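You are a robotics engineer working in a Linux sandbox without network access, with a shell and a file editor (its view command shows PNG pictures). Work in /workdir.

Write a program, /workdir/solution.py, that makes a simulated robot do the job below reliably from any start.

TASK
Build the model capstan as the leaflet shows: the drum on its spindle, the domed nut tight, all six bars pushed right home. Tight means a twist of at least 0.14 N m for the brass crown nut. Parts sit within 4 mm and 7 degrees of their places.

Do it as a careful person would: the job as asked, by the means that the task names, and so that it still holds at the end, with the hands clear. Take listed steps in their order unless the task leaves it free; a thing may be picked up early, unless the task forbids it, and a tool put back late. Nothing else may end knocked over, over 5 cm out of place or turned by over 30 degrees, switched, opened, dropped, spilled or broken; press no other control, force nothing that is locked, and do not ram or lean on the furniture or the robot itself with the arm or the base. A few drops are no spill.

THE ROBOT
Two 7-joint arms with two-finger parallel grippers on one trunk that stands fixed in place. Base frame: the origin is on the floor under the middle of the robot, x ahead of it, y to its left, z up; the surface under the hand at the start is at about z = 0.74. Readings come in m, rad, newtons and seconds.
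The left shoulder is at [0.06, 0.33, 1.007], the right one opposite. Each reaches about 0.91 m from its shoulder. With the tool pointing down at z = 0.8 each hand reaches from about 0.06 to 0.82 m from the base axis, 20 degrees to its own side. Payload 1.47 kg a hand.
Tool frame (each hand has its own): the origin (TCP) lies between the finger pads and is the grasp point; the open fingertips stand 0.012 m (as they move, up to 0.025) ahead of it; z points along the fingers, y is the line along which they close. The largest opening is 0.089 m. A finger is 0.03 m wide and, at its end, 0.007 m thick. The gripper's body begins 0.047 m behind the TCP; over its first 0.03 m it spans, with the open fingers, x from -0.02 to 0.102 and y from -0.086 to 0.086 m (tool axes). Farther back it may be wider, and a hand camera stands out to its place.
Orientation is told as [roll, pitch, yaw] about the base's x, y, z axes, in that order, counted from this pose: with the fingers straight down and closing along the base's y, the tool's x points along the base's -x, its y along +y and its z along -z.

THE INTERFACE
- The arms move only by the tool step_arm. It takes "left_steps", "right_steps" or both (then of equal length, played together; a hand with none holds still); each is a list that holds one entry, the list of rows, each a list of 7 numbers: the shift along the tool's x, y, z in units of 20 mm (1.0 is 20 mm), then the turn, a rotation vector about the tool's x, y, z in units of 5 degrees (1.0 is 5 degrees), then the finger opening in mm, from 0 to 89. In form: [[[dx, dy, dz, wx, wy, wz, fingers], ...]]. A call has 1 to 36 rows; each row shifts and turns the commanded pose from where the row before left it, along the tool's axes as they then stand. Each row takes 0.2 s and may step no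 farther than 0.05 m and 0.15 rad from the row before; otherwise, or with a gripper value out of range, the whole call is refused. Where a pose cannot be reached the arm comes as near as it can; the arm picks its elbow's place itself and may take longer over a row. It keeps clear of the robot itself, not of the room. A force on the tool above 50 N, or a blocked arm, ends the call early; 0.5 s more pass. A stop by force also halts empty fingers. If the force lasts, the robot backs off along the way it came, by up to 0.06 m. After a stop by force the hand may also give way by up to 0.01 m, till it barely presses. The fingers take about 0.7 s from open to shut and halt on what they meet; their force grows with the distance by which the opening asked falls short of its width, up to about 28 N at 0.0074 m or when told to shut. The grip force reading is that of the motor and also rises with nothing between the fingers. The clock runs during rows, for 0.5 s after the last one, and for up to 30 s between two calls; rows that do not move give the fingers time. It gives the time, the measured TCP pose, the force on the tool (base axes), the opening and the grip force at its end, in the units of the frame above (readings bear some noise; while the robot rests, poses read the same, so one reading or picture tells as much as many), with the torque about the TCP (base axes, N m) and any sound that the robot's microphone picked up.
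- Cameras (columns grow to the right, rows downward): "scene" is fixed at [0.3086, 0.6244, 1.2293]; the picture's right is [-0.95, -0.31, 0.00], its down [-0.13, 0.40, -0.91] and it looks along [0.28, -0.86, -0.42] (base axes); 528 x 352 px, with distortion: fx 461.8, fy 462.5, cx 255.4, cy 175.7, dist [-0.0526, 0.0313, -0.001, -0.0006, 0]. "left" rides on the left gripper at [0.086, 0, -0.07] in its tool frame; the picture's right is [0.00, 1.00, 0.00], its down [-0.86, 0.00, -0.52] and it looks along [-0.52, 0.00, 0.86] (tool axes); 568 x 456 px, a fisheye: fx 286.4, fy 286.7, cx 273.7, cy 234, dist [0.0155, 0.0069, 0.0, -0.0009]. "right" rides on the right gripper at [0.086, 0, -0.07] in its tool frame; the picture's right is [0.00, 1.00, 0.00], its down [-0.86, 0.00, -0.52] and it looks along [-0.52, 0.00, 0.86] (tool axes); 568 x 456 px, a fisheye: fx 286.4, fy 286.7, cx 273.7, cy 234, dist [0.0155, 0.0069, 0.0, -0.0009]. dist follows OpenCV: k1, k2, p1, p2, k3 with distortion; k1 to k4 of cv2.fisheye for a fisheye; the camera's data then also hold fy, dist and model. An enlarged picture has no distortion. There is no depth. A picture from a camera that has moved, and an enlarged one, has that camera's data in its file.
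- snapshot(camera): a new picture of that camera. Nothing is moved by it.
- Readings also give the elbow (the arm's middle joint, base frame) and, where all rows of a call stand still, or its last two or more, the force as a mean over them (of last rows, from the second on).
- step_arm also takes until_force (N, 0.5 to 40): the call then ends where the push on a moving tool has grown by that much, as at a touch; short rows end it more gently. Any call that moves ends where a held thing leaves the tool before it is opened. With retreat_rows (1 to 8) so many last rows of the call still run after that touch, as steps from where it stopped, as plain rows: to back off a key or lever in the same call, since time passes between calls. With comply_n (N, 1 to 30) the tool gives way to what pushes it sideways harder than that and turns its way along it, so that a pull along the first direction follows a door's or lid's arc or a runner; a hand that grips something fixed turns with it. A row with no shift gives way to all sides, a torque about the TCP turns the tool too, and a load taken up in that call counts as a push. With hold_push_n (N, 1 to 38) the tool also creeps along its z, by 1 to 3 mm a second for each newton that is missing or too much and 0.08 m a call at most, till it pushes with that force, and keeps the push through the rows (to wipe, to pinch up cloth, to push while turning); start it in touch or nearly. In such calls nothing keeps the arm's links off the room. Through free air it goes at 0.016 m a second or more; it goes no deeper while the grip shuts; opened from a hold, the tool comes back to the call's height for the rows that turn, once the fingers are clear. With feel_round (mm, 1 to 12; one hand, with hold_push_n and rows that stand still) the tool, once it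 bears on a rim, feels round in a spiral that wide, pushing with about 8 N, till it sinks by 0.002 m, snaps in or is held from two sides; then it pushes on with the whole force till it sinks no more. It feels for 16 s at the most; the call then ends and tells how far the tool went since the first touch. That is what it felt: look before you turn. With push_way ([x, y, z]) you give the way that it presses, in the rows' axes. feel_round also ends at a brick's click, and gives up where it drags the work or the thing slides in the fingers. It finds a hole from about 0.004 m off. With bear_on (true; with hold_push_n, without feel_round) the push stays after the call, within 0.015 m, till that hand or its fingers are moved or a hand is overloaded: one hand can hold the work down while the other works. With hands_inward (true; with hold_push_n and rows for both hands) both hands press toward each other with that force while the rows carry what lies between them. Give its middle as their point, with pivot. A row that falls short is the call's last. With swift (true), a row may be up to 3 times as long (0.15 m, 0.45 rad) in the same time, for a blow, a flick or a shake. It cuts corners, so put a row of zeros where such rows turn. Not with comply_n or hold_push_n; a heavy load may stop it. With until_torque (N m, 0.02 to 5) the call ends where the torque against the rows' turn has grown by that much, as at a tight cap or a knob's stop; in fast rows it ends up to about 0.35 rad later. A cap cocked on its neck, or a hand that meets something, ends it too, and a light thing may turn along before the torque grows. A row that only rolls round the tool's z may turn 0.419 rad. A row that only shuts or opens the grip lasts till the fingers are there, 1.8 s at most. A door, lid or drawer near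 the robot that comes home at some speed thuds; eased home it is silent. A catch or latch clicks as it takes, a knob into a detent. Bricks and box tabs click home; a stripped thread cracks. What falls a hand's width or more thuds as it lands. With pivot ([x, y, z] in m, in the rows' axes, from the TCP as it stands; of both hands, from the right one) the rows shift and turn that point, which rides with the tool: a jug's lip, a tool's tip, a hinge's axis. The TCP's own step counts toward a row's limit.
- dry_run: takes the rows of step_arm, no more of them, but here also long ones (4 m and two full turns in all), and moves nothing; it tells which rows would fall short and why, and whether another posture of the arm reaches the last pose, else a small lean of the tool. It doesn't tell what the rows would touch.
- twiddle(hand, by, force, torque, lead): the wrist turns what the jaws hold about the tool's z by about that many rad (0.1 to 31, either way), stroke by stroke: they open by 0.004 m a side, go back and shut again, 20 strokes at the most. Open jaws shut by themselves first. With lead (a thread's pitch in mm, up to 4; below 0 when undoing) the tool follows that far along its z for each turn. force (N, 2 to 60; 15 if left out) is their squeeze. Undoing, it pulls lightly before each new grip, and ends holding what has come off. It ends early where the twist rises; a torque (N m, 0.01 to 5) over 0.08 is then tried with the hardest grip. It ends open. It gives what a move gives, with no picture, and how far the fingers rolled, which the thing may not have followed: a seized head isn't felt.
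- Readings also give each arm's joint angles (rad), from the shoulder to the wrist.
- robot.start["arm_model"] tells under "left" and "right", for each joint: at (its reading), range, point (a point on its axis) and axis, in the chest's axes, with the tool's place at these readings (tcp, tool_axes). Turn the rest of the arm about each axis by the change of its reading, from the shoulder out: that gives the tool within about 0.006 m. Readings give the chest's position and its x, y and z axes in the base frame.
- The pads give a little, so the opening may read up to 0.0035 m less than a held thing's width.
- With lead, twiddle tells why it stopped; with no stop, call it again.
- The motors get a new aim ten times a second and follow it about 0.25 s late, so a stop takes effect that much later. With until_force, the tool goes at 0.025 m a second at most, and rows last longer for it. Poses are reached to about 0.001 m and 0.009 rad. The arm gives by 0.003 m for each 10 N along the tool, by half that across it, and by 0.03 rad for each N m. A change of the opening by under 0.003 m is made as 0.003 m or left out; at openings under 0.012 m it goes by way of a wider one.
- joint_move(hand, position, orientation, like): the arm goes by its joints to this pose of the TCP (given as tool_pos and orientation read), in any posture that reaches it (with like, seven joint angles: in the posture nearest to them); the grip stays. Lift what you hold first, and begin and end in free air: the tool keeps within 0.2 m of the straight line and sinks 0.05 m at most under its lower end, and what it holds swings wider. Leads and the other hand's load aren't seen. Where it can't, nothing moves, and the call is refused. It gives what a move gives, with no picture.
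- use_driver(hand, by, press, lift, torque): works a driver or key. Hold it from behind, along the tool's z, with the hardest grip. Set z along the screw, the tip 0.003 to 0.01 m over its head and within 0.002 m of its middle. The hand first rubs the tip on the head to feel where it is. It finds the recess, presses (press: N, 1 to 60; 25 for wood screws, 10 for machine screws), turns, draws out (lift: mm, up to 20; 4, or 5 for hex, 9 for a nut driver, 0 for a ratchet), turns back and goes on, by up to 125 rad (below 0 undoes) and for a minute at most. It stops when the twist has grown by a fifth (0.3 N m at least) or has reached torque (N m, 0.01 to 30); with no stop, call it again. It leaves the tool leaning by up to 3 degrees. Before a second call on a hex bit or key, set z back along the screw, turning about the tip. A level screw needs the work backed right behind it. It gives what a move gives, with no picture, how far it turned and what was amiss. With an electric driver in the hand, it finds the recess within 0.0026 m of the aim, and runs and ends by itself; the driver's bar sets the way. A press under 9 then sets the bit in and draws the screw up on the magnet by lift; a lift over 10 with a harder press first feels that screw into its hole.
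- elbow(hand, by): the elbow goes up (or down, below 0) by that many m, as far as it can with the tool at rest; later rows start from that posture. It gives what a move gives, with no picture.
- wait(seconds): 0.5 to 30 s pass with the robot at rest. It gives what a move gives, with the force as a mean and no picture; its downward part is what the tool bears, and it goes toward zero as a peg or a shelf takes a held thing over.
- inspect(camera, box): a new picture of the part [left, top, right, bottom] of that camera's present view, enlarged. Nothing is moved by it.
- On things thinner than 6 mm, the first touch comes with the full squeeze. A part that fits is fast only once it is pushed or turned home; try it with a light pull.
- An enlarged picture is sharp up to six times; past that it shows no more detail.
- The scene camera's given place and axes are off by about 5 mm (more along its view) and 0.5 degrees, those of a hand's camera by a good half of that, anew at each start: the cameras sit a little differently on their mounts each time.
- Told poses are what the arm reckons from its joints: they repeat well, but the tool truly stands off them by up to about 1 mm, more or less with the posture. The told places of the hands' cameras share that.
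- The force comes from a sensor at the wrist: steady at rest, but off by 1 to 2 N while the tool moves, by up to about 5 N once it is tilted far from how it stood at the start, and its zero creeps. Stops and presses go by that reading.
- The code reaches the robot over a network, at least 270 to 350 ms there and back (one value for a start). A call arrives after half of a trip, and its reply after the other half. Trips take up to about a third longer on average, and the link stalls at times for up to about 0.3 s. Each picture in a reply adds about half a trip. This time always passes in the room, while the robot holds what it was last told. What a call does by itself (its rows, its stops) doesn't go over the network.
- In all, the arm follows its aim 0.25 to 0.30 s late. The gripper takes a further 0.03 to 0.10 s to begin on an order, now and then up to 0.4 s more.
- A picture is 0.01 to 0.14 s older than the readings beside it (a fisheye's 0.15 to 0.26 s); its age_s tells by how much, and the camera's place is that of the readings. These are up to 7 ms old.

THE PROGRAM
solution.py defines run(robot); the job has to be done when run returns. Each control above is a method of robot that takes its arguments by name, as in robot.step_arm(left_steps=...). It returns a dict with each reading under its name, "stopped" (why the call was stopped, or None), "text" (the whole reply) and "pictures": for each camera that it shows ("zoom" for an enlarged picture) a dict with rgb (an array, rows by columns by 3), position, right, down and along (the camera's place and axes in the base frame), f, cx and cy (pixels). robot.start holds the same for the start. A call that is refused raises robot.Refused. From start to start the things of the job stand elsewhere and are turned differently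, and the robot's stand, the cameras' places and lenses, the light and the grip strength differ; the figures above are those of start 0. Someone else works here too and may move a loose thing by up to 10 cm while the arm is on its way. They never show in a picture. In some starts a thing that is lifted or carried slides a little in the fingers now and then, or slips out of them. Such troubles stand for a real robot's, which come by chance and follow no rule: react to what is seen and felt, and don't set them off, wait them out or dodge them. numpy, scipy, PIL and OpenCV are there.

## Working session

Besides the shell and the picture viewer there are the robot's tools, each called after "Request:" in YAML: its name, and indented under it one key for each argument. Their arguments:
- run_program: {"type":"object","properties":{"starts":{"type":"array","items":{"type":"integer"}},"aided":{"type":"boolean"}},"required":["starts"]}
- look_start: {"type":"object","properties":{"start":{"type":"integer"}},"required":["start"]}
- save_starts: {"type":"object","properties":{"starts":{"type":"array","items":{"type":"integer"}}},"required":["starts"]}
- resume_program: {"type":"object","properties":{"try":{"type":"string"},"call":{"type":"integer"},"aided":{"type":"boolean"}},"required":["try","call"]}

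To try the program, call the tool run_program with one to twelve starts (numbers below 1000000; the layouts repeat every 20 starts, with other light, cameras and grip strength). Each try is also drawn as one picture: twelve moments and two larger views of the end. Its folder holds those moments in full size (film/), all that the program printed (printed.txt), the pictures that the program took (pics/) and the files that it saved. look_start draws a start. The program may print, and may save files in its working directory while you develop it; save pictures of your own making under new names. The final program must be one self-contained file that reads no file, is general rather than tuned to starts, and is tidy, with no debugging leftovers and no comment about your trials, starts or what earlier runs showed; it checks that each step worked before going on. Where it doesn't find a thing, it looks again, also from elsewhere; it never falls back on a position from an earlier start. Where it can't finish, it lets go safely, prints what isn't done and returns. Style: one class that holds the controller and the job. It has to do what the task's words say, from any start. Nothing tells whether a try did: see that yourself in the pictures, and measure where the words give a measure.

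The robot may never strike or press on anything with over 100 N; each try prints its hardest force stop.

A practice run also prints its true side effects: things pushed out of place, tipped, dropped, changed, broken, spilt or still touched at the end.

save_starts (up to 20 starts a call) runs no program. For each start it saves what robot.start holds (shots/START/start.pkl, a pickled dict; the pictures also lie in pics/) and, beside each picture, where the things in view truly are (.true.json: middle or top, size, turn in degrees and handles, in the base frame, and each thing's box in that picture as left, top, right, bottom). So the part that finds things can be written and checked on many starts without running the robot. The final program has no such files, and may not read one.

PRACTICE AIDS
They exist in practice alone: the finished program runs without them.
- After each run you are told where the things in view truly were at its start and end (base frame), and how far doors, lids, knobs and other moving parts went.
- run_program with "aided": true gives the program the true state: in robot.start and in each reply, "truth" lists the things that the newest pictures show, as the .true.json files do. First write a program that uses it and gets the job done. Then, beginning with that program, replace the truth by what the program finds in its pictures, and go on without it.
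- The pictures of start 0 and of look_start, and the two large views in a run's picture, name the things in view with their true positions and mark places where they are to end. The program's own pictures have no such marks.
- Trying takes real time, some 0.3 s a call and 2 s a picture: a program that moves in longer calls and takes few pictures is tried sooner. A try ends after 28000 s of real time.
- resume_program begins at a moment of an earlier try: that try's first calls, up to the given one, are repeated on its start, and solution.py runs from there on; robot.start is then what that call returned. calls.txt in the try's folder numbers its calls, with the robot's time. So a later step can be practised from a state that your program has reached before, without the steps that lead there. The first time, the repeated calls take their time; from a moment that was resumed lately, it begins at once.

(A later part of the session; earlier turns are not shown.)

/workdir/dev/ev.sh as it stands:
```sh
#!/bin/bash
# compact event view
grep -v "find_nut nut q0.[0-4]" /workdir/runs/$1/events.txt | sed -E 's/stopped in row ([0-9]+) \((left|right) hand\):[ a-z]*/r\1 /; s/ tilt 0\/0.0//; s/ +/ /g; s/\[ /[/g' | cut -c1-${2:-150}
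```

Request:
run_program:
  starts: [310,311,312,313,314,315,316,317,318,319]
  aided: true

```text
start 310: the program ran to its end; ended at 1058 s after 412 calls; force stops 0; side effects: none; picture: runs/064_start310/film.png
truly, at the start (base frame, m): planked capstan base middle [0.451, 0.015, 0.798], turned -176.0 degrees; capstan drum middle [0.535, 0.161, 0.778], turned -113.0 degrees; capstan bar middle [0.335, -0.212, 0.757], turned -99.0 degrees; capstan bar middle [0.376, -0.22, 0.757], turned -104.0 degrees; capstan bar middle [0.417, -0.228, 0.757], turned -100.0 degrees; capstan bar middle [0.458, -0.236, 0.757], turned -98.0 degrees; capstan bar middle [0.5, -0.245, 0.757], turned -103.0 degrees; capstan bar middle [0.541, -0.253, 0.757], turned -101.0 degrees; brass crown nut middle [0.301, -0.11, 0.748], turned -40.0 degrees; bar rest middle [0.438, -0.232, 0.746], turned -101.0 degrees; safety goggles middle [0.1, -0.65, 0.987], turned -180.0 degrees; orange funnel middle [0.458, 0.31, 0.761], turned -90.0 degrees; capstan leaflet middle [0.754, 0.035, 0.873], turned -88.0 degrees
truly, at the end (base frame, m): planked capstan base middle [0.45, 0.015, 0.798], turned -176.0 degrees; capstan drum middle [0.45, 0.015, 0.807], turned -116.0 degrees; capstan bar middle [0.516, 0.021, 0.83], turned 6.0 degrees; capstan bar middle [0.478, 0.075, 0.83], turned 65.0 degrees; capstan bar middle [0.487, -0.04, 0.83], turned -55.0 degrees; capstan bar middle [0.42, -0.044, 0.83], turned -116.0 degrees; capstan bar middle [0.383, 0.01, 0.83], turned -176.0 degrees; capstan bar middle [0.412, 0.07, 0.83], turned 125.0 degrees; brass crown nut middle [0.45, 0.015, 0.854], turned -40.0 degrees; towing winch middle [0.391, 0.385, 0.753], turned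 -96.0 degrees; orange funnel middle [0.458, 0.31, 0.761], turned -90.0 degrees; ballast bar middle [0.503, 0.385, 0.748], turned -87.0 degrees; bar rest middle [0.438, -0.232, 0.746], turned -101.0 degrees; brass thumb nut middle [0.523, 0.31, 0.748], turned 90.0 degrees; blue rudder servo middle [0.558, 0.385, 0.754], turned -80.0 degrees; open tugboat hull middle [0.518, 0.612, 0.788], turned -90.0 degrees
DROP capstan bar from [ 0.375 -0.219  0.88 ] (0.247 off axis) -> None
six bars home: dropped on purpose
DROP capstan bar from [ 0.373 -0.203  0.88 ] (0.232 off axis) -> None
six bars home: dropped on purpose
the capstan is built

start 311: the program ran to its end; ended at 409 s after 297 calls; force stops 0; side effects: none; picture: runs/064_start311/film.png
truly, at the start (base frame, m): planked capstan base middle [0.546, -0.113, 0.798], turned 63.0 degrees; capstan drum middle [0.556, 0.06, 0.778], turned -122.0 degrees; capstan bar middle [0.423, -0.304, 0.757], turned -98.0 degrees; capstan bar middle [0.464, -0.312, 0.757], turned -103.0 degrees; capstan bar middle [0.506, -0.319, 0.757], turned -99.0 degrees; capstan bar middle [0.547, -0.327, 0.757], turned -97.0 degrees; capstan bar middle [0.588, -0.334, 0.757], turned -102.0 degrees; capstan bar middle [0.63, -0.342, 0.757], turned -100.0 degrees; brass crown nut middle [0.372, -0.211, 0.748], turned 89.0 degrees; bar rest middle [0.526, -0.323, 0.746], turned -100.0 degrees; orange funnel middle [0.508, 0.21, 0.761], turned -90.0 degrees; brass thumb nut middle [0.573, 0.21, 0.748], turned 90.0 degrees; safety goggles middle [0.15, -0.75, 0.987], turned -180.0 degrees; brass thumb nut middle [0.635, 0.21, 0.748], turned 90.0 degrees; towing winch middle [0.441, 0.285, 0.753], turned -96.0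 degrees; ballast bar middle [0.503, 0.285, 0.748], turned -93.0 degrees
truly, at the end (base frame, m): planked capstan base middle [0.546, -0.113, 0.798], turned 63.0 degrees; capstan drum middle [0.5, 0.077, 0.778], turned -173.0 degrees; capstan bar middle [0.423, -0.304, 0.757], turned -98.0 degrees; capstan bar middle [0.464, -0.312, 0.757], turned -103.0 degrees; capstan bar middle [0.506, -0.319, 0.757], turned -99.0 degrees; capstan bar middle [0.547, -0.327, 0.757], turned -97.0 degrees; capstan bar middle [0.588, -0.334, 0.757], turned -102.0 degrees; capstan bar middle [0.63, -0.342, 0.757], turned -100.0 degrees; brass crown nut middle [0.372, -0.211, 0.748], turned 89.0 degrees; bar rest middle [0.526, -0.323, 0.746], turned -100.0 degrees; orange funnel middle [0.508, 0.21, 0.761], turned -90.0 degrees; brass thumb nut middle [0.573, 0.21, 0.748], turned 90.0 degrees; capstan leaflet middle [0.842, -0.103, 0.873], turned -90.0 degrees; brass thumb nut middle [0.635, 0.21, 0.748], turned 90.0 degrees; ballast bar middle [0.503, 0.285, 0.748], turned -93.0 degrees; towing winch middle [0.441, 0.285, 0.753], turned -96.0 degrees
drum on the spindle: the part slipped out of the fingers
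drum on the spindle: the part slipped out of the fingers
drum on the spindle: the drum is not in sight
drum on the spindle: the drum is not in sight
drum on the spindle: the drum is not in sight
drum on the spindle: the drum is not in sight
drum on the spindle: the drum is not in sight
drum on the spindle: the drum is not in sight
drum on the spindle: the drum is not in sight
drum on the spindle: the drum is not in sight
dev limit

start 312: the program ran to its end; ended at 922 s after 378 calls; force stops 0; side effects: none; picture: runs/064_start312/film.png
truly, at the start (base frame, m): planked capstan base middle [0.596, -0.141, 0.798], turned -3.0 degrees; capstan drum middle [0.657, 0.027, 0.778], turned -128.0 degrees; capstan bar middle [0.451, -0.316, 0.757], turned -107.0 degrees; capstan bar middle [0.49, -0.33, 0.757], turned -112.0 degrees; capstan bar middle [0.53, -0.344, 0.757], turned -108.0 degrees; capstan bar middle [0.57, -0.358, 0.757], turned -106.0 degrees; capstan bar middle [0.609, -0.372, 0.757], turned -111.0 degrees; capstan bar middle [0.649, -0.386, 0.757], turned -109.0 degrees; brass crown nut middle [0.436, -0.085, 0.748], turned -43.0 degrees; orange funnel middle [0.558, 0.21, 0.761], turned -90.0 degrees; brass thumb nut middle [0.623, 0.21, 0.748], turned 90.0 degrees; bar rest middle [0.55, -0.351, 0.746], turned -109.0 degrees; brass thumb nut middle [0.685, 0.21, 0.748], turned 90.0 degrees; towing winch middle [0.491, 0.285, 0.753], turned -96.0 degrees; ballast bar middle [0.553, 0.285, 0.748], turned -93.0 degrees; ballast bar middle [0.603, 0.285, 0.748], turned -87.0 degrees
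truly, at the end (base frame, m): planked capstan base middle [0.595, -0.14, 0.798], turned -3.0 degrees; capstan drum middle [0.595, -0.14, 0.807], turned -123.0 degrees; capstan bar middle [0.662, -0.142, 0.83], turned -1.0 degrees; capstan bar middle [0.626, -0.199, 0.83], turned -62.0 degrees; capstan bar middle [0.564, -0.081, 0.83], turned 118.0 degrees; capstan bar middle [0.529, -0.137, 0.83], turned 178.0 degrees; capstan bar middle [0.63, -0.084, 0.83], turned 59.0 degrees; capstan bar middle [0.559, -0.196, 0.83], turned -123.0 degrees; brass crown nut middle [0.595, -0.14, 0.854], turned -57.0 degrees; bar rest middle [0.55, -0.351, 0.746], turned -109.0 degrees; green tugboat deck middle [0.461, 0.512, 0.754], turned -90.0 degrees; towing winch middle [0.491, 0.285, 0.753], turned -96.0 degrees; ballast bar middle [0.553, 0.285, 0.748], turned -93.0 degrees; open tugboat hull middle [0.618, 0.511, 0.788], turned -90.0 degrees; orange funnel middle [0.558, 0.21, 0.761], turned -90.0 degrees; ballast bar middle [0.603, 0.285, 0.748], turned -87.0 degrees
DROP capstan bar from [ 0.45  -0.191  0.885] (0.153 off axis) -> None
six bars home: dropped on purpose
six bars home: the fingers met something on their way in
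DROP capstan bar from [ 0.524 -0.169  0.88 ] (0.077 off axis) -> ([0.465, -0.246, 0.745], 'tilt', 90, 'moved 0.097 axis 0.168')
six bars home: dropped on purpose
the capstan is built

start 313: the program ran to its end; ended at 971 s after 383 calls; force stops 0; side effects: none; picture: runs/064_start313/film.png
truly, at the start (base frame, m): planked capstan base middle [0.704, -0.005, 0.798], turned -164.0 degrees; capstan drum middle [0.643, 0.183, 0.778], turned -135.0 degrees; capstan bar middle [0.575, -0.191, 0.757], turned -94.0 degrees; capstan bar middle [0.617, -0.195, 0.757], turned -99.0 degrees; capstan bar middle [0.659, -0.199, 0.757], turned -95.0 degrees; capstan bar middle [0.701, -0.204, 0.757], turned -93.0 degrees; capstan bar middle [0.743, -0.208, 0.757], turned -98.0 degrees; capstan bar middle [0.784, -0.212, 0.757], turned -96.0 degrees; brass crown nut middle [0.493, -0.099, 0.748], turned -130.0 degrees; orange funnel middle [0.608, 0.31, 0.761], turned -90.0 degrees; brass thumb nut middle [0.673, 0.31, 0.748], turned 90.0 degrees; safety goggles middle [0.25, -0.65, 0.987], turned -180.0 degrees; bar rest middle [0.68, -0.202, 0.746], turned -96.0 degrees; towing winch middle [0.541, 0.385, 0.753], turned -96.0 degrees; ballast bar middle [0.603, 0.385, 0.748], turned -93.0 degrees; brass thumb nut middle [0.735, 0.31, 0.748], turned 90.0 degrees
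truly, at the end (base frame, m): planked capstan base middle [0.693, -0.016, 0.798], turned -165.0 degrees; capstan drum middle [0.692, -0.016, 0.807], turned -103.0 degrees; capstan bar middle [0.757, 0.002, 0.83], turned 15.0 degrees; capstan bar middle [0.741, -0.062, 0.83], turned -44.0 degrees; capstan bar middle [0.677, -0.081, 0.83], turned -104.0 degrees; capstan bar middle [0.707, 0.049, 0.83], turned 78.0 degrees; capstan bar middle [0.644, 0.029, 0.83], turned 137.0 degrees; capstan bar middle [0.629, -0.036, 0.83], turned -162.0 degrees; brass crown nut middle [0.693, -0.016, 0.854], turned -134.0 degrees; bar rest middle [0.68, -0.202, 0.746], turned -96.0 degrees; towing winch middle [0.541, 0.385, 0.753], turned -96.0 degrees; green tugboat deck middle [0.511, 0.612, 0.754], turned -90.0 degrees; orange funnel middle [0.608, 0.31, 0.761], turned -90.0 degrees; ballast bar middle [0.653, 0.385, 0.748], turned -87.0 degrees; brass thumb nut middle [0.673, 0.31, 0.748], turned 90.0 degrees; safety goggles middle [0.25, -0.65, 0.987], turned -180.0 degrees
DROP capstan bar from [ 0.631 -0.091  0.885] (0.097 off axis) -> None
six bars home: dropped on purpose
DROP capstan bar from [ 0.629 -0.072  0.885] (0.084 off axis) -> None
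six bars home: dropped on purpose
the capstan is built

start 314: the program ran to its end; ended at 1144 s after 472 calls; force stops 0; side effects: none; picture: runs/064_start314/film.png
truly, at the start (base frame, m): planked capstan base middle [0.538, -0.11, 0.798], turned -91.0 degrees; capstan drum middle [0.574, 0.031, 0.778], turned 90.0 degrees; capstan bar middle [0.395, -0.297, 0.757], turned -97.0 degrees; capstan bar middle [0.437, -0.304, 0.757], turned -102.0 degrees; capstan bar middle [0.478, -0.311, 0.757], turned -98.0 degrees; capstan bar middle [0.52, -0.318, 0.757], turned -96.0 degrees; capstan bar middle [0.561, -0.324, 0.757], turned -101.0 degrees; capstan bar middle [0.603, -0.331, 0.757], turned -99.0 degrees; brass crown nut middle [0.389, -0.093, 0.748], turned -134.0 degrees; bar rest middle [0.499, -0.314, 0.746], turned -99.0 degrees; capstan leaflet middle [0.745, 0.064, 0.873], turned -90.0 degrees; orange funnel middle [0.458, 0.26, 0.761], turned -90.0 degrees; brass thumb nut middle [0.523, 0.26, 0.748], turned 90.0 degrees; brass thumb nut middle [0.585, 0.26, 0.748], turned 90.0 degrees; safety goggles middle [0.1, -0.7, 0.987], turned -180.0 degrees; blue rudder servo middle [0.558, 0.335, 0.754], turned -80.0 degrees
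truly, at the end (base frame, m): planked capstan base middle [0.538, -0.108, 0.798], turned -91.0 degrees; capstan drum middle [0.538, -0.108, 0.807], turned 151.0 degrees; capstan bar middle [0.594, -0.072, 0.83], turned 34.0 degrees; capstan bar middle [0.597, -0.139, 0.83], turned 152.0 degrees; capstan bar middle [0.481, -0.143, 0.83], turned -148.0 degrees; capstan bar middle [0.54, -0.175, 0.83], turned -89.0 degrees; capstan bar middle [0.48, -0.076, 0.83], turned 152.0 degrees; capstan bar middle [0.536, -0.042, 0.83], turned 92.0 degrees; brass crown nut middle [0.538, -0.108, 0.854], turned -144.0 degrees; bar rest middle [0.499, -0.314, 0.746], turned -99.0 degrees; towing winch middle [0.391, 0.335, 0.753], turned -96.0 degrees; ballast bar middle [0.453, 0.335, 0.748], turned -93.0 degrees; green tugboat deck middle [0.361, 0.562, 0.754], turned -90.0 degrees; ballast bar middle [0.503, 0.335, 0.748], turned -87.0 degrees; orange funnel middle [0.458, 0.26, 0.761], turned -90.0 degrees; open tugboat hull middle [0.518, 0.562, 0.788], turned -90.0 degrees
drum on the spindle: the part is no longer where it was seen
DROP capstan bar from [ 0.483 -0.172  0.884] (0.084 off axis) -> ([0.535, -0.241, 0.745], 'tilt', 0, 'moved 0.086 axis 0.132')
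six bars home: dropped on purpose
DROP capstan bar from [ 0.397 -0.182  0.884] (0.158 off axis) -> ([0.535, -0.241, 0.745], 'tilt', 0, 'moved 0.150 axis 0.132')
six bars home: dropped on purpose
six bars home: the bar does not go into the socket
six bars home: the fingers met something on their way in
the capstan is built

start 315: the program ran to its end; ended at 1014 s after 407 calls; force stops 0; side effects: none; picture: runs/064_start315/film.png
truly, at the start (base frame, m): planked capstan base middle [0.535, -0.033, 0.798], turned 124.0 degrees; capstan drum middle [0.485, 0.159, 0.778], turned -85.0 degrees; capstan bar middle [0.451, -0.276, 0.757], turned -76.0 degrees; capstan bar middle [0.492, -0.267, 0.757], turned -81.0 degrees; capstan bar middle [0.533, -0.258, 0.757], turned -77.0 degrees; capstan bar middle [0.574, -0.249, 0.757], turned -75.0 degrees; capstan bar middle [0.615, -0.24, 0.757], turned -80.0 degrees; capstan bar middle [0.656, -0.232, 0.757], turned -78.0 degrees; brass crown nut middle [0.349, -0.048, 0.748], turned -160.0 degrees; orange funnel middle [0.508, 0.31, 0.761], turned -90.0 degrees; bar rest middle [0.554, -0.254, 0.746], turned -78.0 degrees; brass thumb nut middle [0.573, 0.31, 0.748], turned 90.0 degrees; capstan leaflet middle [0.814, 0.121, 0.873], turned -77.0 degrees; brass thumb nut middle [0.635, 0.31, 0.748], turned 90.0 degrees; towing winch middle [0.441, 0.385, 0.753], turned -96.0 degrees; ballast bar middle [0.503, 0.385, 0.748], turned -93.0 degrees
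truly, at the end (base frame, m): planked capstan base middle [0.537, -0.031, 0.798], turned 124.0 degrees; capstan drum middle [0.537, -0.031, 0.807], turned -58.0 degrees; capstan bar middle [0.507, -0.09, 0.83], turned -117.0 degrees; capstan bar middle [0.574, -0.086, 0.83], turned -56.0 degrees; capstan bar middle [0.567, 0.028, 0.83], turned 63.0 degrees; capstan bar middle [0.471, -0.034, 0.83], turned -177.0 degrees; capstan bar middle [0.604, -0.027, 0.83], turned 4.0 degrees; capstan bar middle [0.501, 0.025, 0.83], turned 123.0 degrees; brass crown nut middle [0.537, -0.031, 0.854], turned -173.0 degrees; bar rest middle [0.554, -0.254, 0.746], turned -78.0 degrees; towing winch middle [0.441, 0.385, 0.753], turned -96.0 degrees; ballast bar middle [0.503, 0.385, 0.748], turned -93.0 degrees; orange funnel middle [0.508, 0.31, 0.761], turned -90.0 degrees; ballast bar middle [0.553, 0.385, 0.748], turned -87.0 degrees; green tugboat deck middle [0.411, 0.612, 0.754], turned -90.0 degrees; brass thumb nut middle [0.573, 0.31, 0.748], turned 90.0 degrees
DROP capstan bar from [ 0.451 -0.123  0.883] (0.126 off axis) -> None
six bars home: dropped on purpose
six bars home: the fingers met something on their way in
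DROP capstan bar from [ 0.481 -0.096  0.885] (0.086 off axis) -> ([0.484, -0.195, 0.752], 'tilt', 8, 'moved 0.099 axis 0.172')
six bars home: dropped on purpose
six bars home: the part slipped out of the fingers
the capstan is built

start 316: the program ran to its end; ended at 1026 s after 410 calls; force stops 0; side effects: none; picture: runs/064_start316/film.png
truly, at the start (base frame, m): planked capstan base middle [0.636, -0.114, 0.798], turned -12.0 degrees; capstan drum middle [0.563, 0.105, 0.778], turned -126.0 degrees; capstan bar middle [0.354, -0.315, 0.757], turned -88.0 degrees; capstan bar middle [0.396, -0.315, 0.757], turned -93.0 degrees; capstan bar middle [0.438, -0.315, 0.757], turned -89.0 degrees; capstan bar middle [0.48, -0.315, 0.757], turned -87.0 degrees; capstan bar middle [0.522, -0.315, 0.757], turned -92.0 degrees; capstan bar middle [0.564, -0.314, 0.757], turned -90.0 degrees; brass crown nut middle [0.414, 0.048, 0.748], turned -123.0 degrees; bar rest middle [0.459, -0.315, 0.746], turned -90.0 degrees; orange funnel middle [0.508, 0.21, 0.761], turned -90.0 degrees; towing winch middle [0.441, 0.285, 0.753], turned -96.0 degrees; brass thumb nut middle [0.573, 0.21, 0.748], turned 90.0 degrees; ballast bar middle [0.503, 0.285, 0.748], turned -93.0 degrees
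truly, at the end (base frame, m): planked capstan base middle [0.635, -0.113, 0.798], turned -12.0 degrees; capstan drum middle [0.635, -0.113, 0.807], turned -131.0 degrees; capstan bar middle [0.657, -0.176, 0.83], turned -70.0 degrees; capstan bar middle [0.68, -0.063, 0.83], turned 48.0 degrees; capstan bar middle [0.612, -0.051, 0.83], turned -69.0 degrees; capstan bar middle [0.568, -0.101, 0.83], turned 170.0 degrees; capstan bar middle [0.7, -0.126, 0.83], turned -11.0 degrees; capstan bar middle [0.59, -0.162, 0.83], turned -133.0 degrees; brass crown nut middle [0.635, -0.113, 0.854], turned -150.0 degrees; bar rest middle [0.459, -0.315, 0.746], turned -90.0 degrees; green tugboat deck middle [0.411, 0.512, 0.754], turned -90.0 degrees; towing winch middle [0.441, 0.285, 0.753], turned -96.0 degrees; open tugboat hull middle [0.568, 0.512, 0.788], turned -90.0 degrees; ballast bar middle [0.553, 0.285, 0.748], turned -87.0 degrees; orange funnel middle [0.508, 0.21, 0.761], turned -90.0 degrees; blue rudder servo middle [0.608, 0.285, 0.754], turned -80.0 degrees
drum on the spindle: the drum is not where it was seen
DROP capstan bar from [ 0.565 -0.162  0.886] (0.087 off axis) -> ([0.507, -0.169, 0.745], 'tilt', 90, 'moved 0.058 axis 0.141')
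six bars home: dropped on purpose
DROP capstan bar from [ 0.396 -0.297  0.88 ] (0.302 off axis) -> ([0.507, -0.169, 0.745], 'tilt', 90, 'moved 0.169 axis 0.141')
six bars home: dropped on purpose
six bars home: the fingers met something on their way in
six bars home: the fingers met something on their way in
six bars home: the fingers met something on their way in
six bars home: the fingers met something on their way in
the capstan is built

start 317: the program ran to its end; ended at 1156 s after 461 calls; force stops 0; side effects: cs rest tipped; picture: runs/064_start317/film.png
truly, at the start (base frame, m): planked capstan base middle [0.66, -0.107, 0.798], turned -87.0 degrees; capstan drum middle [0.509, 0.051, 0.778], turned -103.0 degrees; capstan bar middle [0.51, -0.407, 0.757], turned -64.0 degrees; capstan bar middle [0.549, -0.39, 0.757], turned -69.0 degrees; capstan bar middle [0.587, -0.373, 0.757], turned -65.0 degrees; capstan bar middle [0.626, -0.356, 0.757], turned -63.0 degrees; capstan bar middle [0.664, -0.339, 0.757], turned -68.0 degrees; capstan bar middle [0.703, -0.322, 0.757], turned -66.0 degrees; brass crown nut middle [0.44, -0.096, 0.748], turned 112.0 degrees; safety goggles middle [0.25, -0.75, 0.987], turned 180.0 degrees; orange funnel middle [0.608, 0.21, 0.761], turned -90.0 degrees; bar rest middle [0.607, -0.365, 0.746], turned -66.0 degrees; towing winch middle [0.541, 0.285, 0.753], turned -96.0 degrees; brass thumb nut middle [0.673, 0.21, 0.748], turned 90.0 degrees; ballast bar middle [0.603, 0.285, 0.748], turned -93.0 degrees
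truly, at the end (base frame, m): planked capstan base middle [0.66, -0.106, 0.798], turned -87.0 degrees; capstan drum middle [0.66, -0.106, 0.807], turned -27.0 degrees; capstan bar middle [0.601, -0.076, 0.83], turned 153.0 degrees; capstan bar middle [0.655, -0.039, 0.83], turned 94.0 degrees; capstan bar middle [0.719, -0.135, 0.83], turned -26.0 degrees; capstan bar middle [0.716, -0.07, 0.83], turned 32.0 degrees; capstan bar middle [0.663, -0.172, 0.83], turned -87.0 degrees; capstan bar middle [0.603, -0.14, 0.83], turned -149.0 degrees; brass crown nut middle [0.66, -0.106, 0.854], turned 101.0 degrees; bar rest middle [0.603, -0.204, 0.8], turned 93.0 degrees; green tugboat deck middle [0.511, 0.512, 0.754], turned -90.0 degrees; towing winch middle [0.541, 0.285, 0.753], turned -96.0 degrees; ballast bar middle [0.603, 0.285, 0.748], turned -93.0 degrees; open tugboat hull middle [0.668, 0.511, 0.788], turned -90.0 degrees; orange funnel middle [0.608, 0.21, 0.761], turned -90.0 degrees; ballast bar middle [0.653, 0.285, 0.748], turned -87.0 degrees
DROP capstan bar from [ 0.657 -0.338  0.881] (0.232 off axis) -> None
six bars home: dropped on purpose
DROP capstan bar from [ 0.592 -0.234  0.886] (0.144 off axis) -> None
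six bars home: dropped on purpose
six bars home: the next bar is not in sight
six bars home: no free socket faces the hand
six bars home: the fingers met something on their way in
six bars home: the fingers did not shut on the part
six bars home: the fingers met something on their way in
six bars home: the fingers met something on their way in
the capstan is built

start 318: the program ran to its end; ended at 907 s after 361 calls; force stops 0; side effects: none; picture: runs/064_start318/film.png
truly, at the start (base frame, m): planked capstan base middle [0.55, -0.005, 0.798], turned 132.0 degrees; capstan drum middle [0.497, 0.207, 0.778], turned -108.0 degrees; capstan bar middle [0.45, -0.228, 0.757], turned -108.0 degrees; capstan bar middle [0.489, -0.242, 0.757], turned -113.0 degrees; capstan bar middle [0.529, -0.257, 0.757], turned -109.0 degrees; capstan bar middle [0.568, -0.271, 0.757], turned -107.0 degrees; capstan bar middle [0.608, -0.285, 0.757], turned -112.0 degrees; capstan bar middle [0.647, -0.3, 0.757], turned -110.0 degrees; brass crown nut middle [0.381, 0.064, 0.748], turned 153.0 degrees; bar rest middle [0.548, -0.264, 0.746], turned -110.0 degrees; orange funnel middle [0.458, 0.31, 0.761], turned -90.0 degrees; brass thumb nut middle [0.523, 0.31, 0.748], turned 90.0 degrees; brass thumb nut middle [0.585, 0.31, 0.748], turned 90.0 degrees; capstan leaflet middle [0.806, 0.08, 0.873], turned -89.0 degrees; ballast bar middle [0.453, 0.385, 0.748], turned -93.0 degrees; ballast bar middle [0.503, 0.385, 0.748], turned -87.0 degrees
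truly, at the end (base frame, m): planked capstan base middle [0.551, -0.005, 0.798], turned 132.0 degrees; capstan drum middle [0.552, -0.005, 0.807], turned -6.0 degrees; capstan bar middle [0.523, 0.055, 0.83], turned 117.0 degrees; capstan bar middle [0.589, 0.05, 0.83], turned 57.0 degrees; capstan bar middle [0.512, -0.058, 0.83], turned -127.0 degrees; capstan bar middle [0.568, -0.271, 0.757], turned -107.0 degrees; capstan bar middle [0.486, 0.002, 0.83], turned 174.0 degrees; capstan bar middle [0.58, -0.296, 0.757], turned -103.0 degrees; brass crown nut middle [0.551, -0.005, 0.854], turned 135.0 degrees; bar rest middle [0.549, -0.264, 0.746], turned -110.0 degrees; ballast bar middle [0.453, 0.385, 0.748], turned -93.0 degrees; orange funnel middle [0.458, 0.31, 0.761], turned -90.0 degrees; ballast bar middle [0.503, 0.385, 0.748], turned -87.0 degrees; blue rudder servo middle [0.558, 0.385, 0.754], turned -80.0 degrees; brass thumb nut middle [0.523, 0.31, 0.748], turned 90.0 degrees; open tugboat hull middle [0.518, 0.612, 0.788], turned -90.0 degrees
DROP capstan bar from [ 0.5   -0.301  0.886] (0.300 off axis) -> None
six bars home: dropped on purpose
six bars home: the fingers met something on their way in
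six bars home: the fingers met something on their way in
DROP capstan bar from [ 0.497 -0.123  0.885] (0.130 off axis) -> None
six bars home: dropped on purpose
six bars home: the fingers met something on their way in
six bars home: the fingers met something on their way in
six bars home: the fingers met something on their way in
six bars home: the fingers met something on their way in
six bars home: the fingers met something on their way in
six bars home: the fingers met something on their way in
dev limit

start 319: the program ran to its end; ended at 1096 s after 456 calls; force stops 0; side effects: none; picture: runs/064_start319/film.png
truly, at the start (base frame, m): planked capstan base middle [0.74, -0.016, 0.798], turned 106.0 degrees; capstan drum middle [0.573, 0.15, 0.778], turned -87.0 degrees; capstan bar middle [0.574, -0.287, 0.757], turned -69.0 degrees; capstan bar middle [0.614, -0.273, 0.757], turned -74.0 degrees; capstan bar middle [0.654, -0.259, 0.757], turned -70.0 degrees; capstan bar middle [0.693, -0.245, 0.757], turned -68.0 degrees; capstan bar middle [0.733, -0.232, 0.757], turned -73.0 degrees; capstan bar middle [0.772, -0.218, 0.757], turned -71.0 degrees; brass crown nut middle [0.449, 0.03, 0.748], turned -154.0 degrees; safety goggles middle [0.25, -0.65, 0.987], turned -180.0 degrees; bar rest middle [0.673, -0.252, 0.746], turned -71.0 degrees
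truly, at the end (base frame, m): planked capstan base middle [0.7, -0.036, 0.798], turned 105.0 degrees; capstan drum middle [0.7, -0.036, 0.807], turned -16.0 degrees; capstan bar middle [0.764, -0.054, 0.83], turned -16.0 degrees; capstan bar middle [0.684, 0.029, 0.83], turned 105.0 degrees; capstan bar middle [0.716, -0.1, 0.83], turned -76.0 degrees; capstan bar middle [0.636, -0.018, 0.83], turned 165.0 degrees; capstan bar middle [0.652, -0.081, 0.83], turned -137.0 degrees; capstan bar middle [0.748, 0.01, 0.83], turned 44.0 degrees; brass crown nut middle [0.7, -0.036, 0.854], turned -173.0 degrees; bar rest middle [0.673, -0.252, 0.746], turned -71.0 degrees; towing winch middle [0.541, 0.385, 0.753], turned -96.0 degrees; orange funnel middle [0.608, 0.31, 0.761], turned -90.0 degrees; ballast bar middle [0.653, 0.385, 0.748], turned -87.0 degrees; brass thumb nut middle [0.673, 0.31, 0.748], turned 90.0 degrees; safety goggles middle [0.25, -0.65, 0.987], turned -180.0 degrees; blue rudder servo middle [0.708, 0.385, 0.754], turned -80.0 degrees
drum on the spindle: the part is no longer where it was seen
drum on the spindle: the part slipped out of the fingers
DROP capstan bar from [ 0.644 -0.246  0.884] (0.217 off axis) -> None
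six bars home: dropped on purpose
DROP capstan bar from [ 0.614 -0.274  0.88 ] (0.253 off axis) -> None
six bars home: dropped on purpose
the capstan is built
```

```bash
cd /workdir; dev/ev.sh 064_start311 190 | head -60
```

```text
 4.6 #3 find_base capstan q0.18 [0.5471 -0.1113 0.7682] err [-1.4 1.4 0.8] 
 4.6 #3 find_base disc q0.95 [0.5472 -0.1113 0.7679] err [-1.5 1.4 1.1] 
 4.6 #6 find_drum capstan q0.19 [0.5472 -0.1113 0.7679] err [-1.5 1.4 1.1] 
 4.6 #7 find_drum drum q0.77 [0.5574 0.0613 0.7398] err [-1.7 1. 0.2] 
 19.8 #10 calibrate drum q0.72 [0.5559 0.0597 0.74 ] err [0.1 -0.3 0. ] [0.5 -1.1 -1.1 -0.3 3.1 -0. ]
 26.4 #11 close_up drum q0.75 [0.5561 0.0596 0.74 ] err [-0.1 -0.4 0.1] 
 26.4 straddle [0.556 0.06 0.806] swing 0.55 room 26.8
 39.9 > follow r7 ; the commanded pose is now the measured one [0.5557, 0.0597, 0.9388] [0.0, -0.1, -0.6]
 39.9 PROBLEM the part slipped out of the fingers ['mount_drum', 'sight_base', 'travel', 'travel', 'go', 'follow', 'follow'] [0.5557, 0.0597, 0.9388] [-0.002, -0.499, 0.051] [0.499, 0.117, 0
 41.5 #13 find_base capstan q0.18 [0.5459 -0.1127 0.7681] err [0.5 0.3 0.8] 
 41.5 #13 find_base disc q0.96 [0.5459 -0.1128 0.7678] err [0.6 0.2 1. ] 
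 41.5 #15 find_drum capstan q0.18 [0.546 -0.1129 0.7678] err [0.6 0.1 1. ] 
 41.5 #16 find_drum drum q0.11 [0.6186 0.065 0.7424] err [12.6 5.1 -21. ] tilt 88/0.0 
 41.5 #17 find_drum drum q0.14 [0.5467 0.3043 0.7388] err [66.8 247.6 -46.7] tilt 88/0.0 
 41.5 #18 find_drum drum q0.16 [0.8199 -0.1323 0.739 ] err [-153.6 -202.1 73.4] tilt 88/0.0 
 41.5 #14 find_drum fallen q0.79 [0.603 0.0599 0.7656] err [-0.3 -0.9 1.3] tilt 88/87.9 
 49.7 #19 close_up fallen q0.70 [0.6017 0.0601 0.7683] err [0.4 -0.5 -1.7] tilt 88/87.9 
 49.7 straddle [0.659 0.061 0.78 ] swing 0.43 room 42.0
 75.2 > follow r9 [0.5577, 0.0764, 0.7828] [0.4, -0.1, -1.0]
 80.2 #21 find_base capstan q0.22 [0.5439 -0.1153 0.7652] err [-2.2 2.3 3.8] 
 80.2 #21 find_base disc q0.95 [0.5453 -0.1127 0.7687] err [-0.7 -0.3 0.3] 
 80.2 #23 find_drum capstan q0.20 [0.5441 -0.115 0.7657] err [-2. 2. 3.3] 
 80.2 #24 find_drum drum q0.08 [0.5845 0.0784 0.7414] err [7.6 -1.3 -11.4] tilt 88/0.0 
 80.2 #22 find_drum fallen q0.85 [0.6152 0.0777 0.7676] err [0.3 -0.5 -0.9] tilt 88/87.9 
 86.0 #25 close_up fallen q0.63 [0.6147 0.0773 0.7681] err [-0.3 -0.1 -1.4] tilt 88/87.9 
 86.0 straddle [0.549 0.077 0.776] swing 3.62 room 17.4
 102.5 > follow r8 ; the commanded pose is now the measured one [0.5487, 0.0763, 0.9117] [0.5, -0.5, -0.4]
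 102.5 PROBLEM the part slipped out of the fingers ['mount_drum', 'right_drum', 'put_back', 'travel', 'travel', 'go', 'follow', 'follow'] [0.5487, 0.0763, 0.9117] [-0.009, 0.688, 3.138] [0.9
 104.2 #27 find_base capstan q0.19 [0.545 -0.1126 0.7686] err [-1. -0.4 -0.3] 
 104.2 #27 find_base disc q0.95 [0.545 -0.1128 0.7682] err [-1.3 -0.2 -0.1] 
 104.2 #29 find_drum capstan q0.18 [0.545 -0.1127 0.7686] err [-1. -0.3 -0.4] 
 104.2 #30 find_drum drum q0.02 [0.5822 0.3207 0.74 ] err [62.8 -243.6 53.4] tilt 180/0.0 
 104.2 #31 find_drum drum q0.09 [0.7895 -0.0997 0.7394] err [223.8 176.9 183.4] tilt 180/0.0 
 104.2 #32 find_drum drum q0.10 [0.7652 -0.2113 0.7408] err [206.2 288.6 166.4] tilt 180/0.0 
 119.9 #34 find_drum capstan q0.19 [0.5457 -0.1125 0.7691] err [0.2 0.6 -0.1] 
 119.9 #35 find_drum drum q0.05 [0.521 0.3225 0.7371] err [-69.6 236.4 1.5] tilt 180/0.0 
 119.9 #36 find_drum drum q0.12 [0.754 -0.2224 0.7409] err [-1.891e+02 -3.440e+02 3.000e-01] tilt 180/0.0 
 119.9 #37 find_drum drum q0.11 [0.4951 0.0747 0.7394] err [5.3 -1.3 0.6] tilt 180/0.0 
 127.3 #39 find_drum capstan q0.00 [0.545 -0.1128 0.769 ] err [0.4 1. 0. ] 
 127.3 #40 find_drum drum q0.05 [0.5763 0.3098 0.7369] err [-237.1 61.6 2.7] tilt 180/0.0 
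 127.3 #41 find_drum drum q0.17 [0.7886 -0.104 0.7418] err [-3.6 -340.7 -2.1] tilt 180/0.0 
 134.6 #43 find_drum capstan q0.18 [0.5479 -0.1149 0.7663] err [-1.5 -2.3 2.7] 
 134.6 #44 find_drum drum q0.14 [0.4696 0.0866 0.742 ] err [27.9 15.4 -2. ] tilt 180/0.0 
 134.6 #45 find_drum drum q0.10 [0.7435 -0.2218 0.7399] err [-179. -341.4 1. ] tilt 180/0.0 
 134.6 #42 find_drum fallen q0.53 [0.8109 -0.2527 0.7739] err [-267.6 -409.9 3.7] tilt 180/88.0 
 141.9 #47 find_drum capstan q0.19 [0.5466 -0.1124 0.7675] err [-0.8 0.4 1.5] 
 141.9 #48 find_drum drum q0.05 [0.5391 0.3067 0.7389] err [-104.6 208.2 1.5] tilt 180/0.0 
 141.9 #49 find_drum drum q0.17 [0.4892 0.0574 0.7411] err [16.1 -15.5 -1.2] tilt 180/0.0 
 141.9 #50 find_drum drum q0.11 [0.7561 -0.2423 0.7384] err [-151.4 -380.2 0.8] tilt 180/0.0 
 141.9 PROBLEM the drum is not in sight ['mount_drum', 'find'] [0.5001, -0.0503, 0.9997] [0.002, 0.0, 0.297] [1.203, 0.438, -0.635, 1.456, 0.26, 1.335, -2.293] 3.84 times; it has an f, cx an
 150.8 UNWOUND left [1.203, 0.438, -0.635, 1.456, 0.26, 1.335, -2.293]
 150.8 #52 find_base capstan q0.19 [0.5459 -0.113 0.7685] err [0.1 0. 0.5] 
 150.8 #52 find_base disc q0.96 [0.5458 -0.1128 0.7689] err [0.2 0.2 0.1] 
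 150.8 #54 find_drum capstan q0.19 [0.5457 -0.1127 0.7693] err [0.3 0.4 -0.3] 
 150.8 #55 find_drum drum q0.05 [0.5202 0.3208 0.7385] err [-67.5 235.2 1.7] tilt 180/0.0 
 150.8 #56 find_drum drum q0.11 [0.7543 -0.2228 0.7407] err [-190.7 -343.8 -2.1] tilt 180/0.0 
 150.8 #57 find_drum drum q0.15 [0.4887 0.0722 0.7406] err [12. -2.5 -0.6] tilt 180/0.0 
 157.7 #59 find_drum capstan q0.19 [0.546 -0.1127 0.7685] err [-0. 0.3 0.5] 
 157.7 #60 find_drum drum q0.06 [0.5212 0.3225 0.7369] err [-71. 236. 2.7] tilt 180/0.0 
 157.7 #61 find_drum drum q0.12 [0.7537 -0.2223 0.7409] err [-187.1 -344.8 1.7] tilt 180/0.0 
```

```bash
cd /workdir; dev/ev.sh 064_start317 170 | sed -n '/DROP/,$p' | grep -v "survey_bars\|pushed\|sight_base top" | head -70
```

```text
 508.9 DROP capstan bar from [0.657 -0.338 0.881] (0.232 off axis) -> None
 508.9 PROBLEM dropped on purpose ['mount_bars', 'insert_bar', 'sight_base', 'travel', 'travel', 'go', 'follow'] [0.6571, -0.3381, 0.895] [0.0, 0.0, 1.944] [0.026, 0.49, 
 518.2 BARS 20:1.4/0.2 -40:0.7/-0.2 J 0.012 planks 93 derr 0.5 perr -0.4
 530.3 #60 close_up bar q0.96 [0.6651 -0.3377 0.7573] err [-0.2 -0.2 -0.3] tilt 0/0.3 
 530.3 straddle [0.665 -0.338 0.772] swing 1.97 room 78.7
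 546.4 DROP capstan bar from [0.592 -0.234 0.886] (0.144 off axis) -> None
 546.4 PROBLEM dropped on purpose ['mount_bars', 'insert_bar', 'sight_base', 'travel', 'travel', 'go', 'follow'] [0.5924, -0.2332, 0.9003] [-0.002, 0.002, 1.803] [0.323, 
 553.3 BARS 20:1.5/0.3 -40:0.9/-0.2 J -0.11 planks 93 derr 0.5 perr -0.4
 565.4 #65 close_up bar q0.95 [0.549 -0.3894 0.7574] err [-0.6 -0.2 -0.4] tilt 0/0.2 
 565.4 straddle [0.549 -0.389 0.772] swing 2.06 room 135.8
 581.4 #66 sight_base capstan q0.71 [0.659 -0.1057 0.7688] err [-0.5 1. 0.2] 
 581.4 socket q0.60 err 0.7
 585.4 #67 sight_held bar q0.93 [0.6816 -0.2249 0.8334] err [-0.9 -0.8 -0.4] tilt 0/0.2 
 585.4 held [0.1 -0.6 14.1] slid [-0.3 -0.6 -0.5] [-0. -0.1 0.1]
 595.5 > follow r15 [0.671, -0.17, 0.8476] [0.0, -1.0, -0.3]
 605.3 > follow r4 [0.6098, -0.1476, 0.8475] [-0.6, -0.4, -0.1]
 614.3 BARS 18:1.4/-0.9 -102:0.2/0.1 -42:1.1/0.6 J -0.272 planks 93 derr 1.0 perr -0.4
 626.5 #72 close_up bar q0.95 [0.5107 -0.4062 0.7575] err [-0.4 -1. -0.5] tilt 0/0.3 
 626.5 straddle [0.511 -0.406 0.772] swing 2.19 room 163.2
 643.1 #73 sight_base capstan q0.70 [0.6593 -0.1053 0.7689] err [-0.8 0.5 0.1] 
 643.1 socket q0.56 err 0.5
 647.1 #74 sight_held bar q0.92 [0.6778 -0.225 0.8347] err [-0.9 -1. -0.7] tilt 0/0.5 
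 647.1 held [0.1 -0.6 15.1] slid [-0.2 -0.6 -0.5] [0. 0.4 0.1]
 653.6 > follow r16 [0.6687, -0.1702, 0.8492] [0.2, -1.1, -0.6]
 663.3 > follow r4 [0.6097, -0.1478, 0.8489] [-0.5, -0.8, -0.7]
 672.1 BARS 20:1.3/1.1 -160:0.2/0.1 -100:0.4/0.5 -40:0.9/-1.4 J -0.398 planks 93 derr 0.1 perr -0.4
 684.6 #79 close_up bar q0.97 [0.7025 -0.3211 0.7572] err [-0.6 -0.9 -0.2] tilt 0/0.2 
 684.6 straddle [0.703 -0.321 0.772] swing 1.98 room 73.5
 700.8 #80 sight_base capstan q0.70 [0.6592 -0.1056 0.7688] err [-0.5 0.7 0.2] 
 700.8 socket q0.59 err 0.3
 704.9 #81 sight_held bar q0.94 [0.6826 -0.2258 0.8343] err [-1.1 -0.8 -0.3] tilt 0/0.6 
 704.9 held [0.1 -0.4 13.4] slid [0.1 -0.4 -0.9] [0. 0.6 0.1]
 715.1 > follow r16 [0.6709, -0.1703, 0.8467] [0.1, -1.0, -0.7]
 724.9 > follow r5 [0.6098, -0.148, 0.8464] [-0.6, -0.6, -0.6]
 740.2 UNWOUND right [0.901, 0.702, -0.553, 1.183, 0.051, 1.347, 1.583]
 744.7 BARS 20:1.2/0.5 140:0.8/-0.5 -160:0.4/0.8 -100:0.1/-1.2 -40:0.7/1.0 J 0.171 planks 93 derr 0.7 perr -0.4
 775.1 PROBLEM the next bar is not in sight ['mount_bars', 'fetch_bar', 'find'] [0.4207, -0.4198, 0.9988] [0.0, -0.007, 1.201] [-0.042, -0.356, -0.182, 2.299, -0.061, 1.1
 782.6 BARS 20:1.5/0.5 140:0.9/-0.4 -160:0.4/0.9 -100:0.2/-1.3 -40:0.9/0.9 J 0.267 planks 93 derr 0.7 perr -0.4
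 796.6 #94 close_up bar q0.86 [0.529 -0.3635 0.7486] err [76. -5.6 8.7] tilt 13/0.0 
 796.6 straddle [0.529 -0.364 0.768] swing 0.49 room 113.0
 813.4 #95 sight_base capstan q0.60 [0.659 -0.1054 0.7689] err [-0.8 0.9 0.1] 
 813.4 socket q0.52 err 0.6
 817.4 #96 sight_held bar q0.66 [0.6822 -0.2253 0.8349] err [88.3 57. -6.1] tilt 3/21.5 
 817.4 held [0. -0.3 17.2] slid [0.1 -0.3 -0.8] [0. -21.1 -0.1]
 826.8 > follow r11 [0.6711, -0.1733, 0.8495] [0.5, 0.1, -0.1]
 832.7 #97 sight_base capstan q0.55 [0.6588 -0.1056 0.7689] err [-0.6 1.1 0.1] 
 832.7 socket q0.18 err 20.3
 832.7 PROBLEM no free socket faces the hand ['mount_bars', 'insert_bar'] [0.5922, -0.1544, 0.9007] [0.002, 0.007, 1.754] [0.222, 0.367, 0.113, 1.761, -0.054, 1.021, 1.74
 841.5 > follow r4 [0.5348, -0.3596, 0.7851] [-0.3, 0.2, -0.6]
 852.7 BARS 20:1.4/0.5 140:0.8/-0.5 -160:0.4/0.8 -100:0.2/-1.4 -40:0.9/1.0 J 0.175 planks 93 derr 0.6 perr -0.4
 864.6 #102 close_up bar q0.69 [0.5798 -0.3614 0.7511] err [5.4 0.5 -6.1] 
 864.6 #102 fetch_bar bar q0.65 [0.5799 -0.363 0.7524] err [7. 0.4 -7.3] tilt 0/0.6 
 864.6 #102 fetch_bar bar q0.67 [0.5799 -0.3611 0.7523] err [5.1 0.3 -7.2] tilt 0/2.2 
 864.6 #102 fetch_bar bar q0.66 [0.5799 -0.363 0.752 ] err [7. 0.4 -7. ] tilt 0/0.8 
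 864.6 #102 fetch_bar bar q0.64 [0.5796 -0.3556 0.7509] err [-0.4 0.4 -5.9] tilt 0/6.1 
 864.6 #102 fetch_bar bar q0.62 [0.58 -0.3691 0.7519] err [13.1 0.5 -6.9] tilt 0/8.8 
 864.6 straddle [0.58 -0.363 0.768] swing 1.67 room 116.8
 872.8 > follow r6 [0.5807, -0.3631, 0.7861] [-0.6, 0.0, 1.5]
 872.8 PROBLEM the fingers met something on their way in ['mount_bars', 'fetch_bar', 'pick', 'grip', 'straddle', 'straddle'] [0.5807, -0.3631, 0.7861] [0.005, -0.005, 1.6
 881.3 BARS 20:1.4/0.7 140:0.6/-0.5 -160:0.3/0.8 -100:0.1/-1.4 -40:0.9/0.9 J 0.037 planks 93 derr 0.7 perr -0.4
 917.4 #111 close_up bar q0.62 [0.5816 -0.3627 0.752 ] err [6.7 0.7 -7. ] tilt 0/0.2 
 917.4 #111 fetch_bar bar q0.66 [0.5816 -0.3633 0.7537] err [7.2 0.8 -8.7] tilt 0/1.8 
 917.4 #111 fetch_bar bar q0.72 [0.5815 -0.3618 0.7536] err [5.7 0.8 -8.6] tilt 0/3.0 
 917.4 #111 fetch_bar bar q0.63 [0.5816 -0.3627 0.7518] err [6.7 0.8 -6.8] tilt 0/0.8 
 917.4 #111 fetch_bar bar q0.70 [0.5816 -0.3612 0.752 ] err [5.2 0.7 -7. ] tilt 0/1.4 
 917.4 #111 fetch_bar bar q0.63 [0.5818 -0.3693 0.7522] err [13.3 0.8 -7.2] tilt 0/7.9 
 917.4 straddle [0.582 -0.381 0.774] swing 1.70 room 134.6
 928.0 PROBLEM the fingers did not shut on the part ['mount_bars', 'fetch_bar', 'pick', 'grip', 'shut'] [0.5818, -0.381, 0.7756] [0.002, 0.0, 1.6] [0.143, 0.478, -0.25, 2
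 938.3 BARS 20:1.2/0.5 140:0.7/-0.5 -160:0.4/0.9 -100:0.1/-1.2 -40:0.7/1.0 J -0.11 planks 93 derr 0.7 perr -0.4
 974.4 #120 close_up bar q0.62 [0.5881 -0.3644 0.7538] err [8.4 0.5 -8.7] tilt 0/0.2 
```

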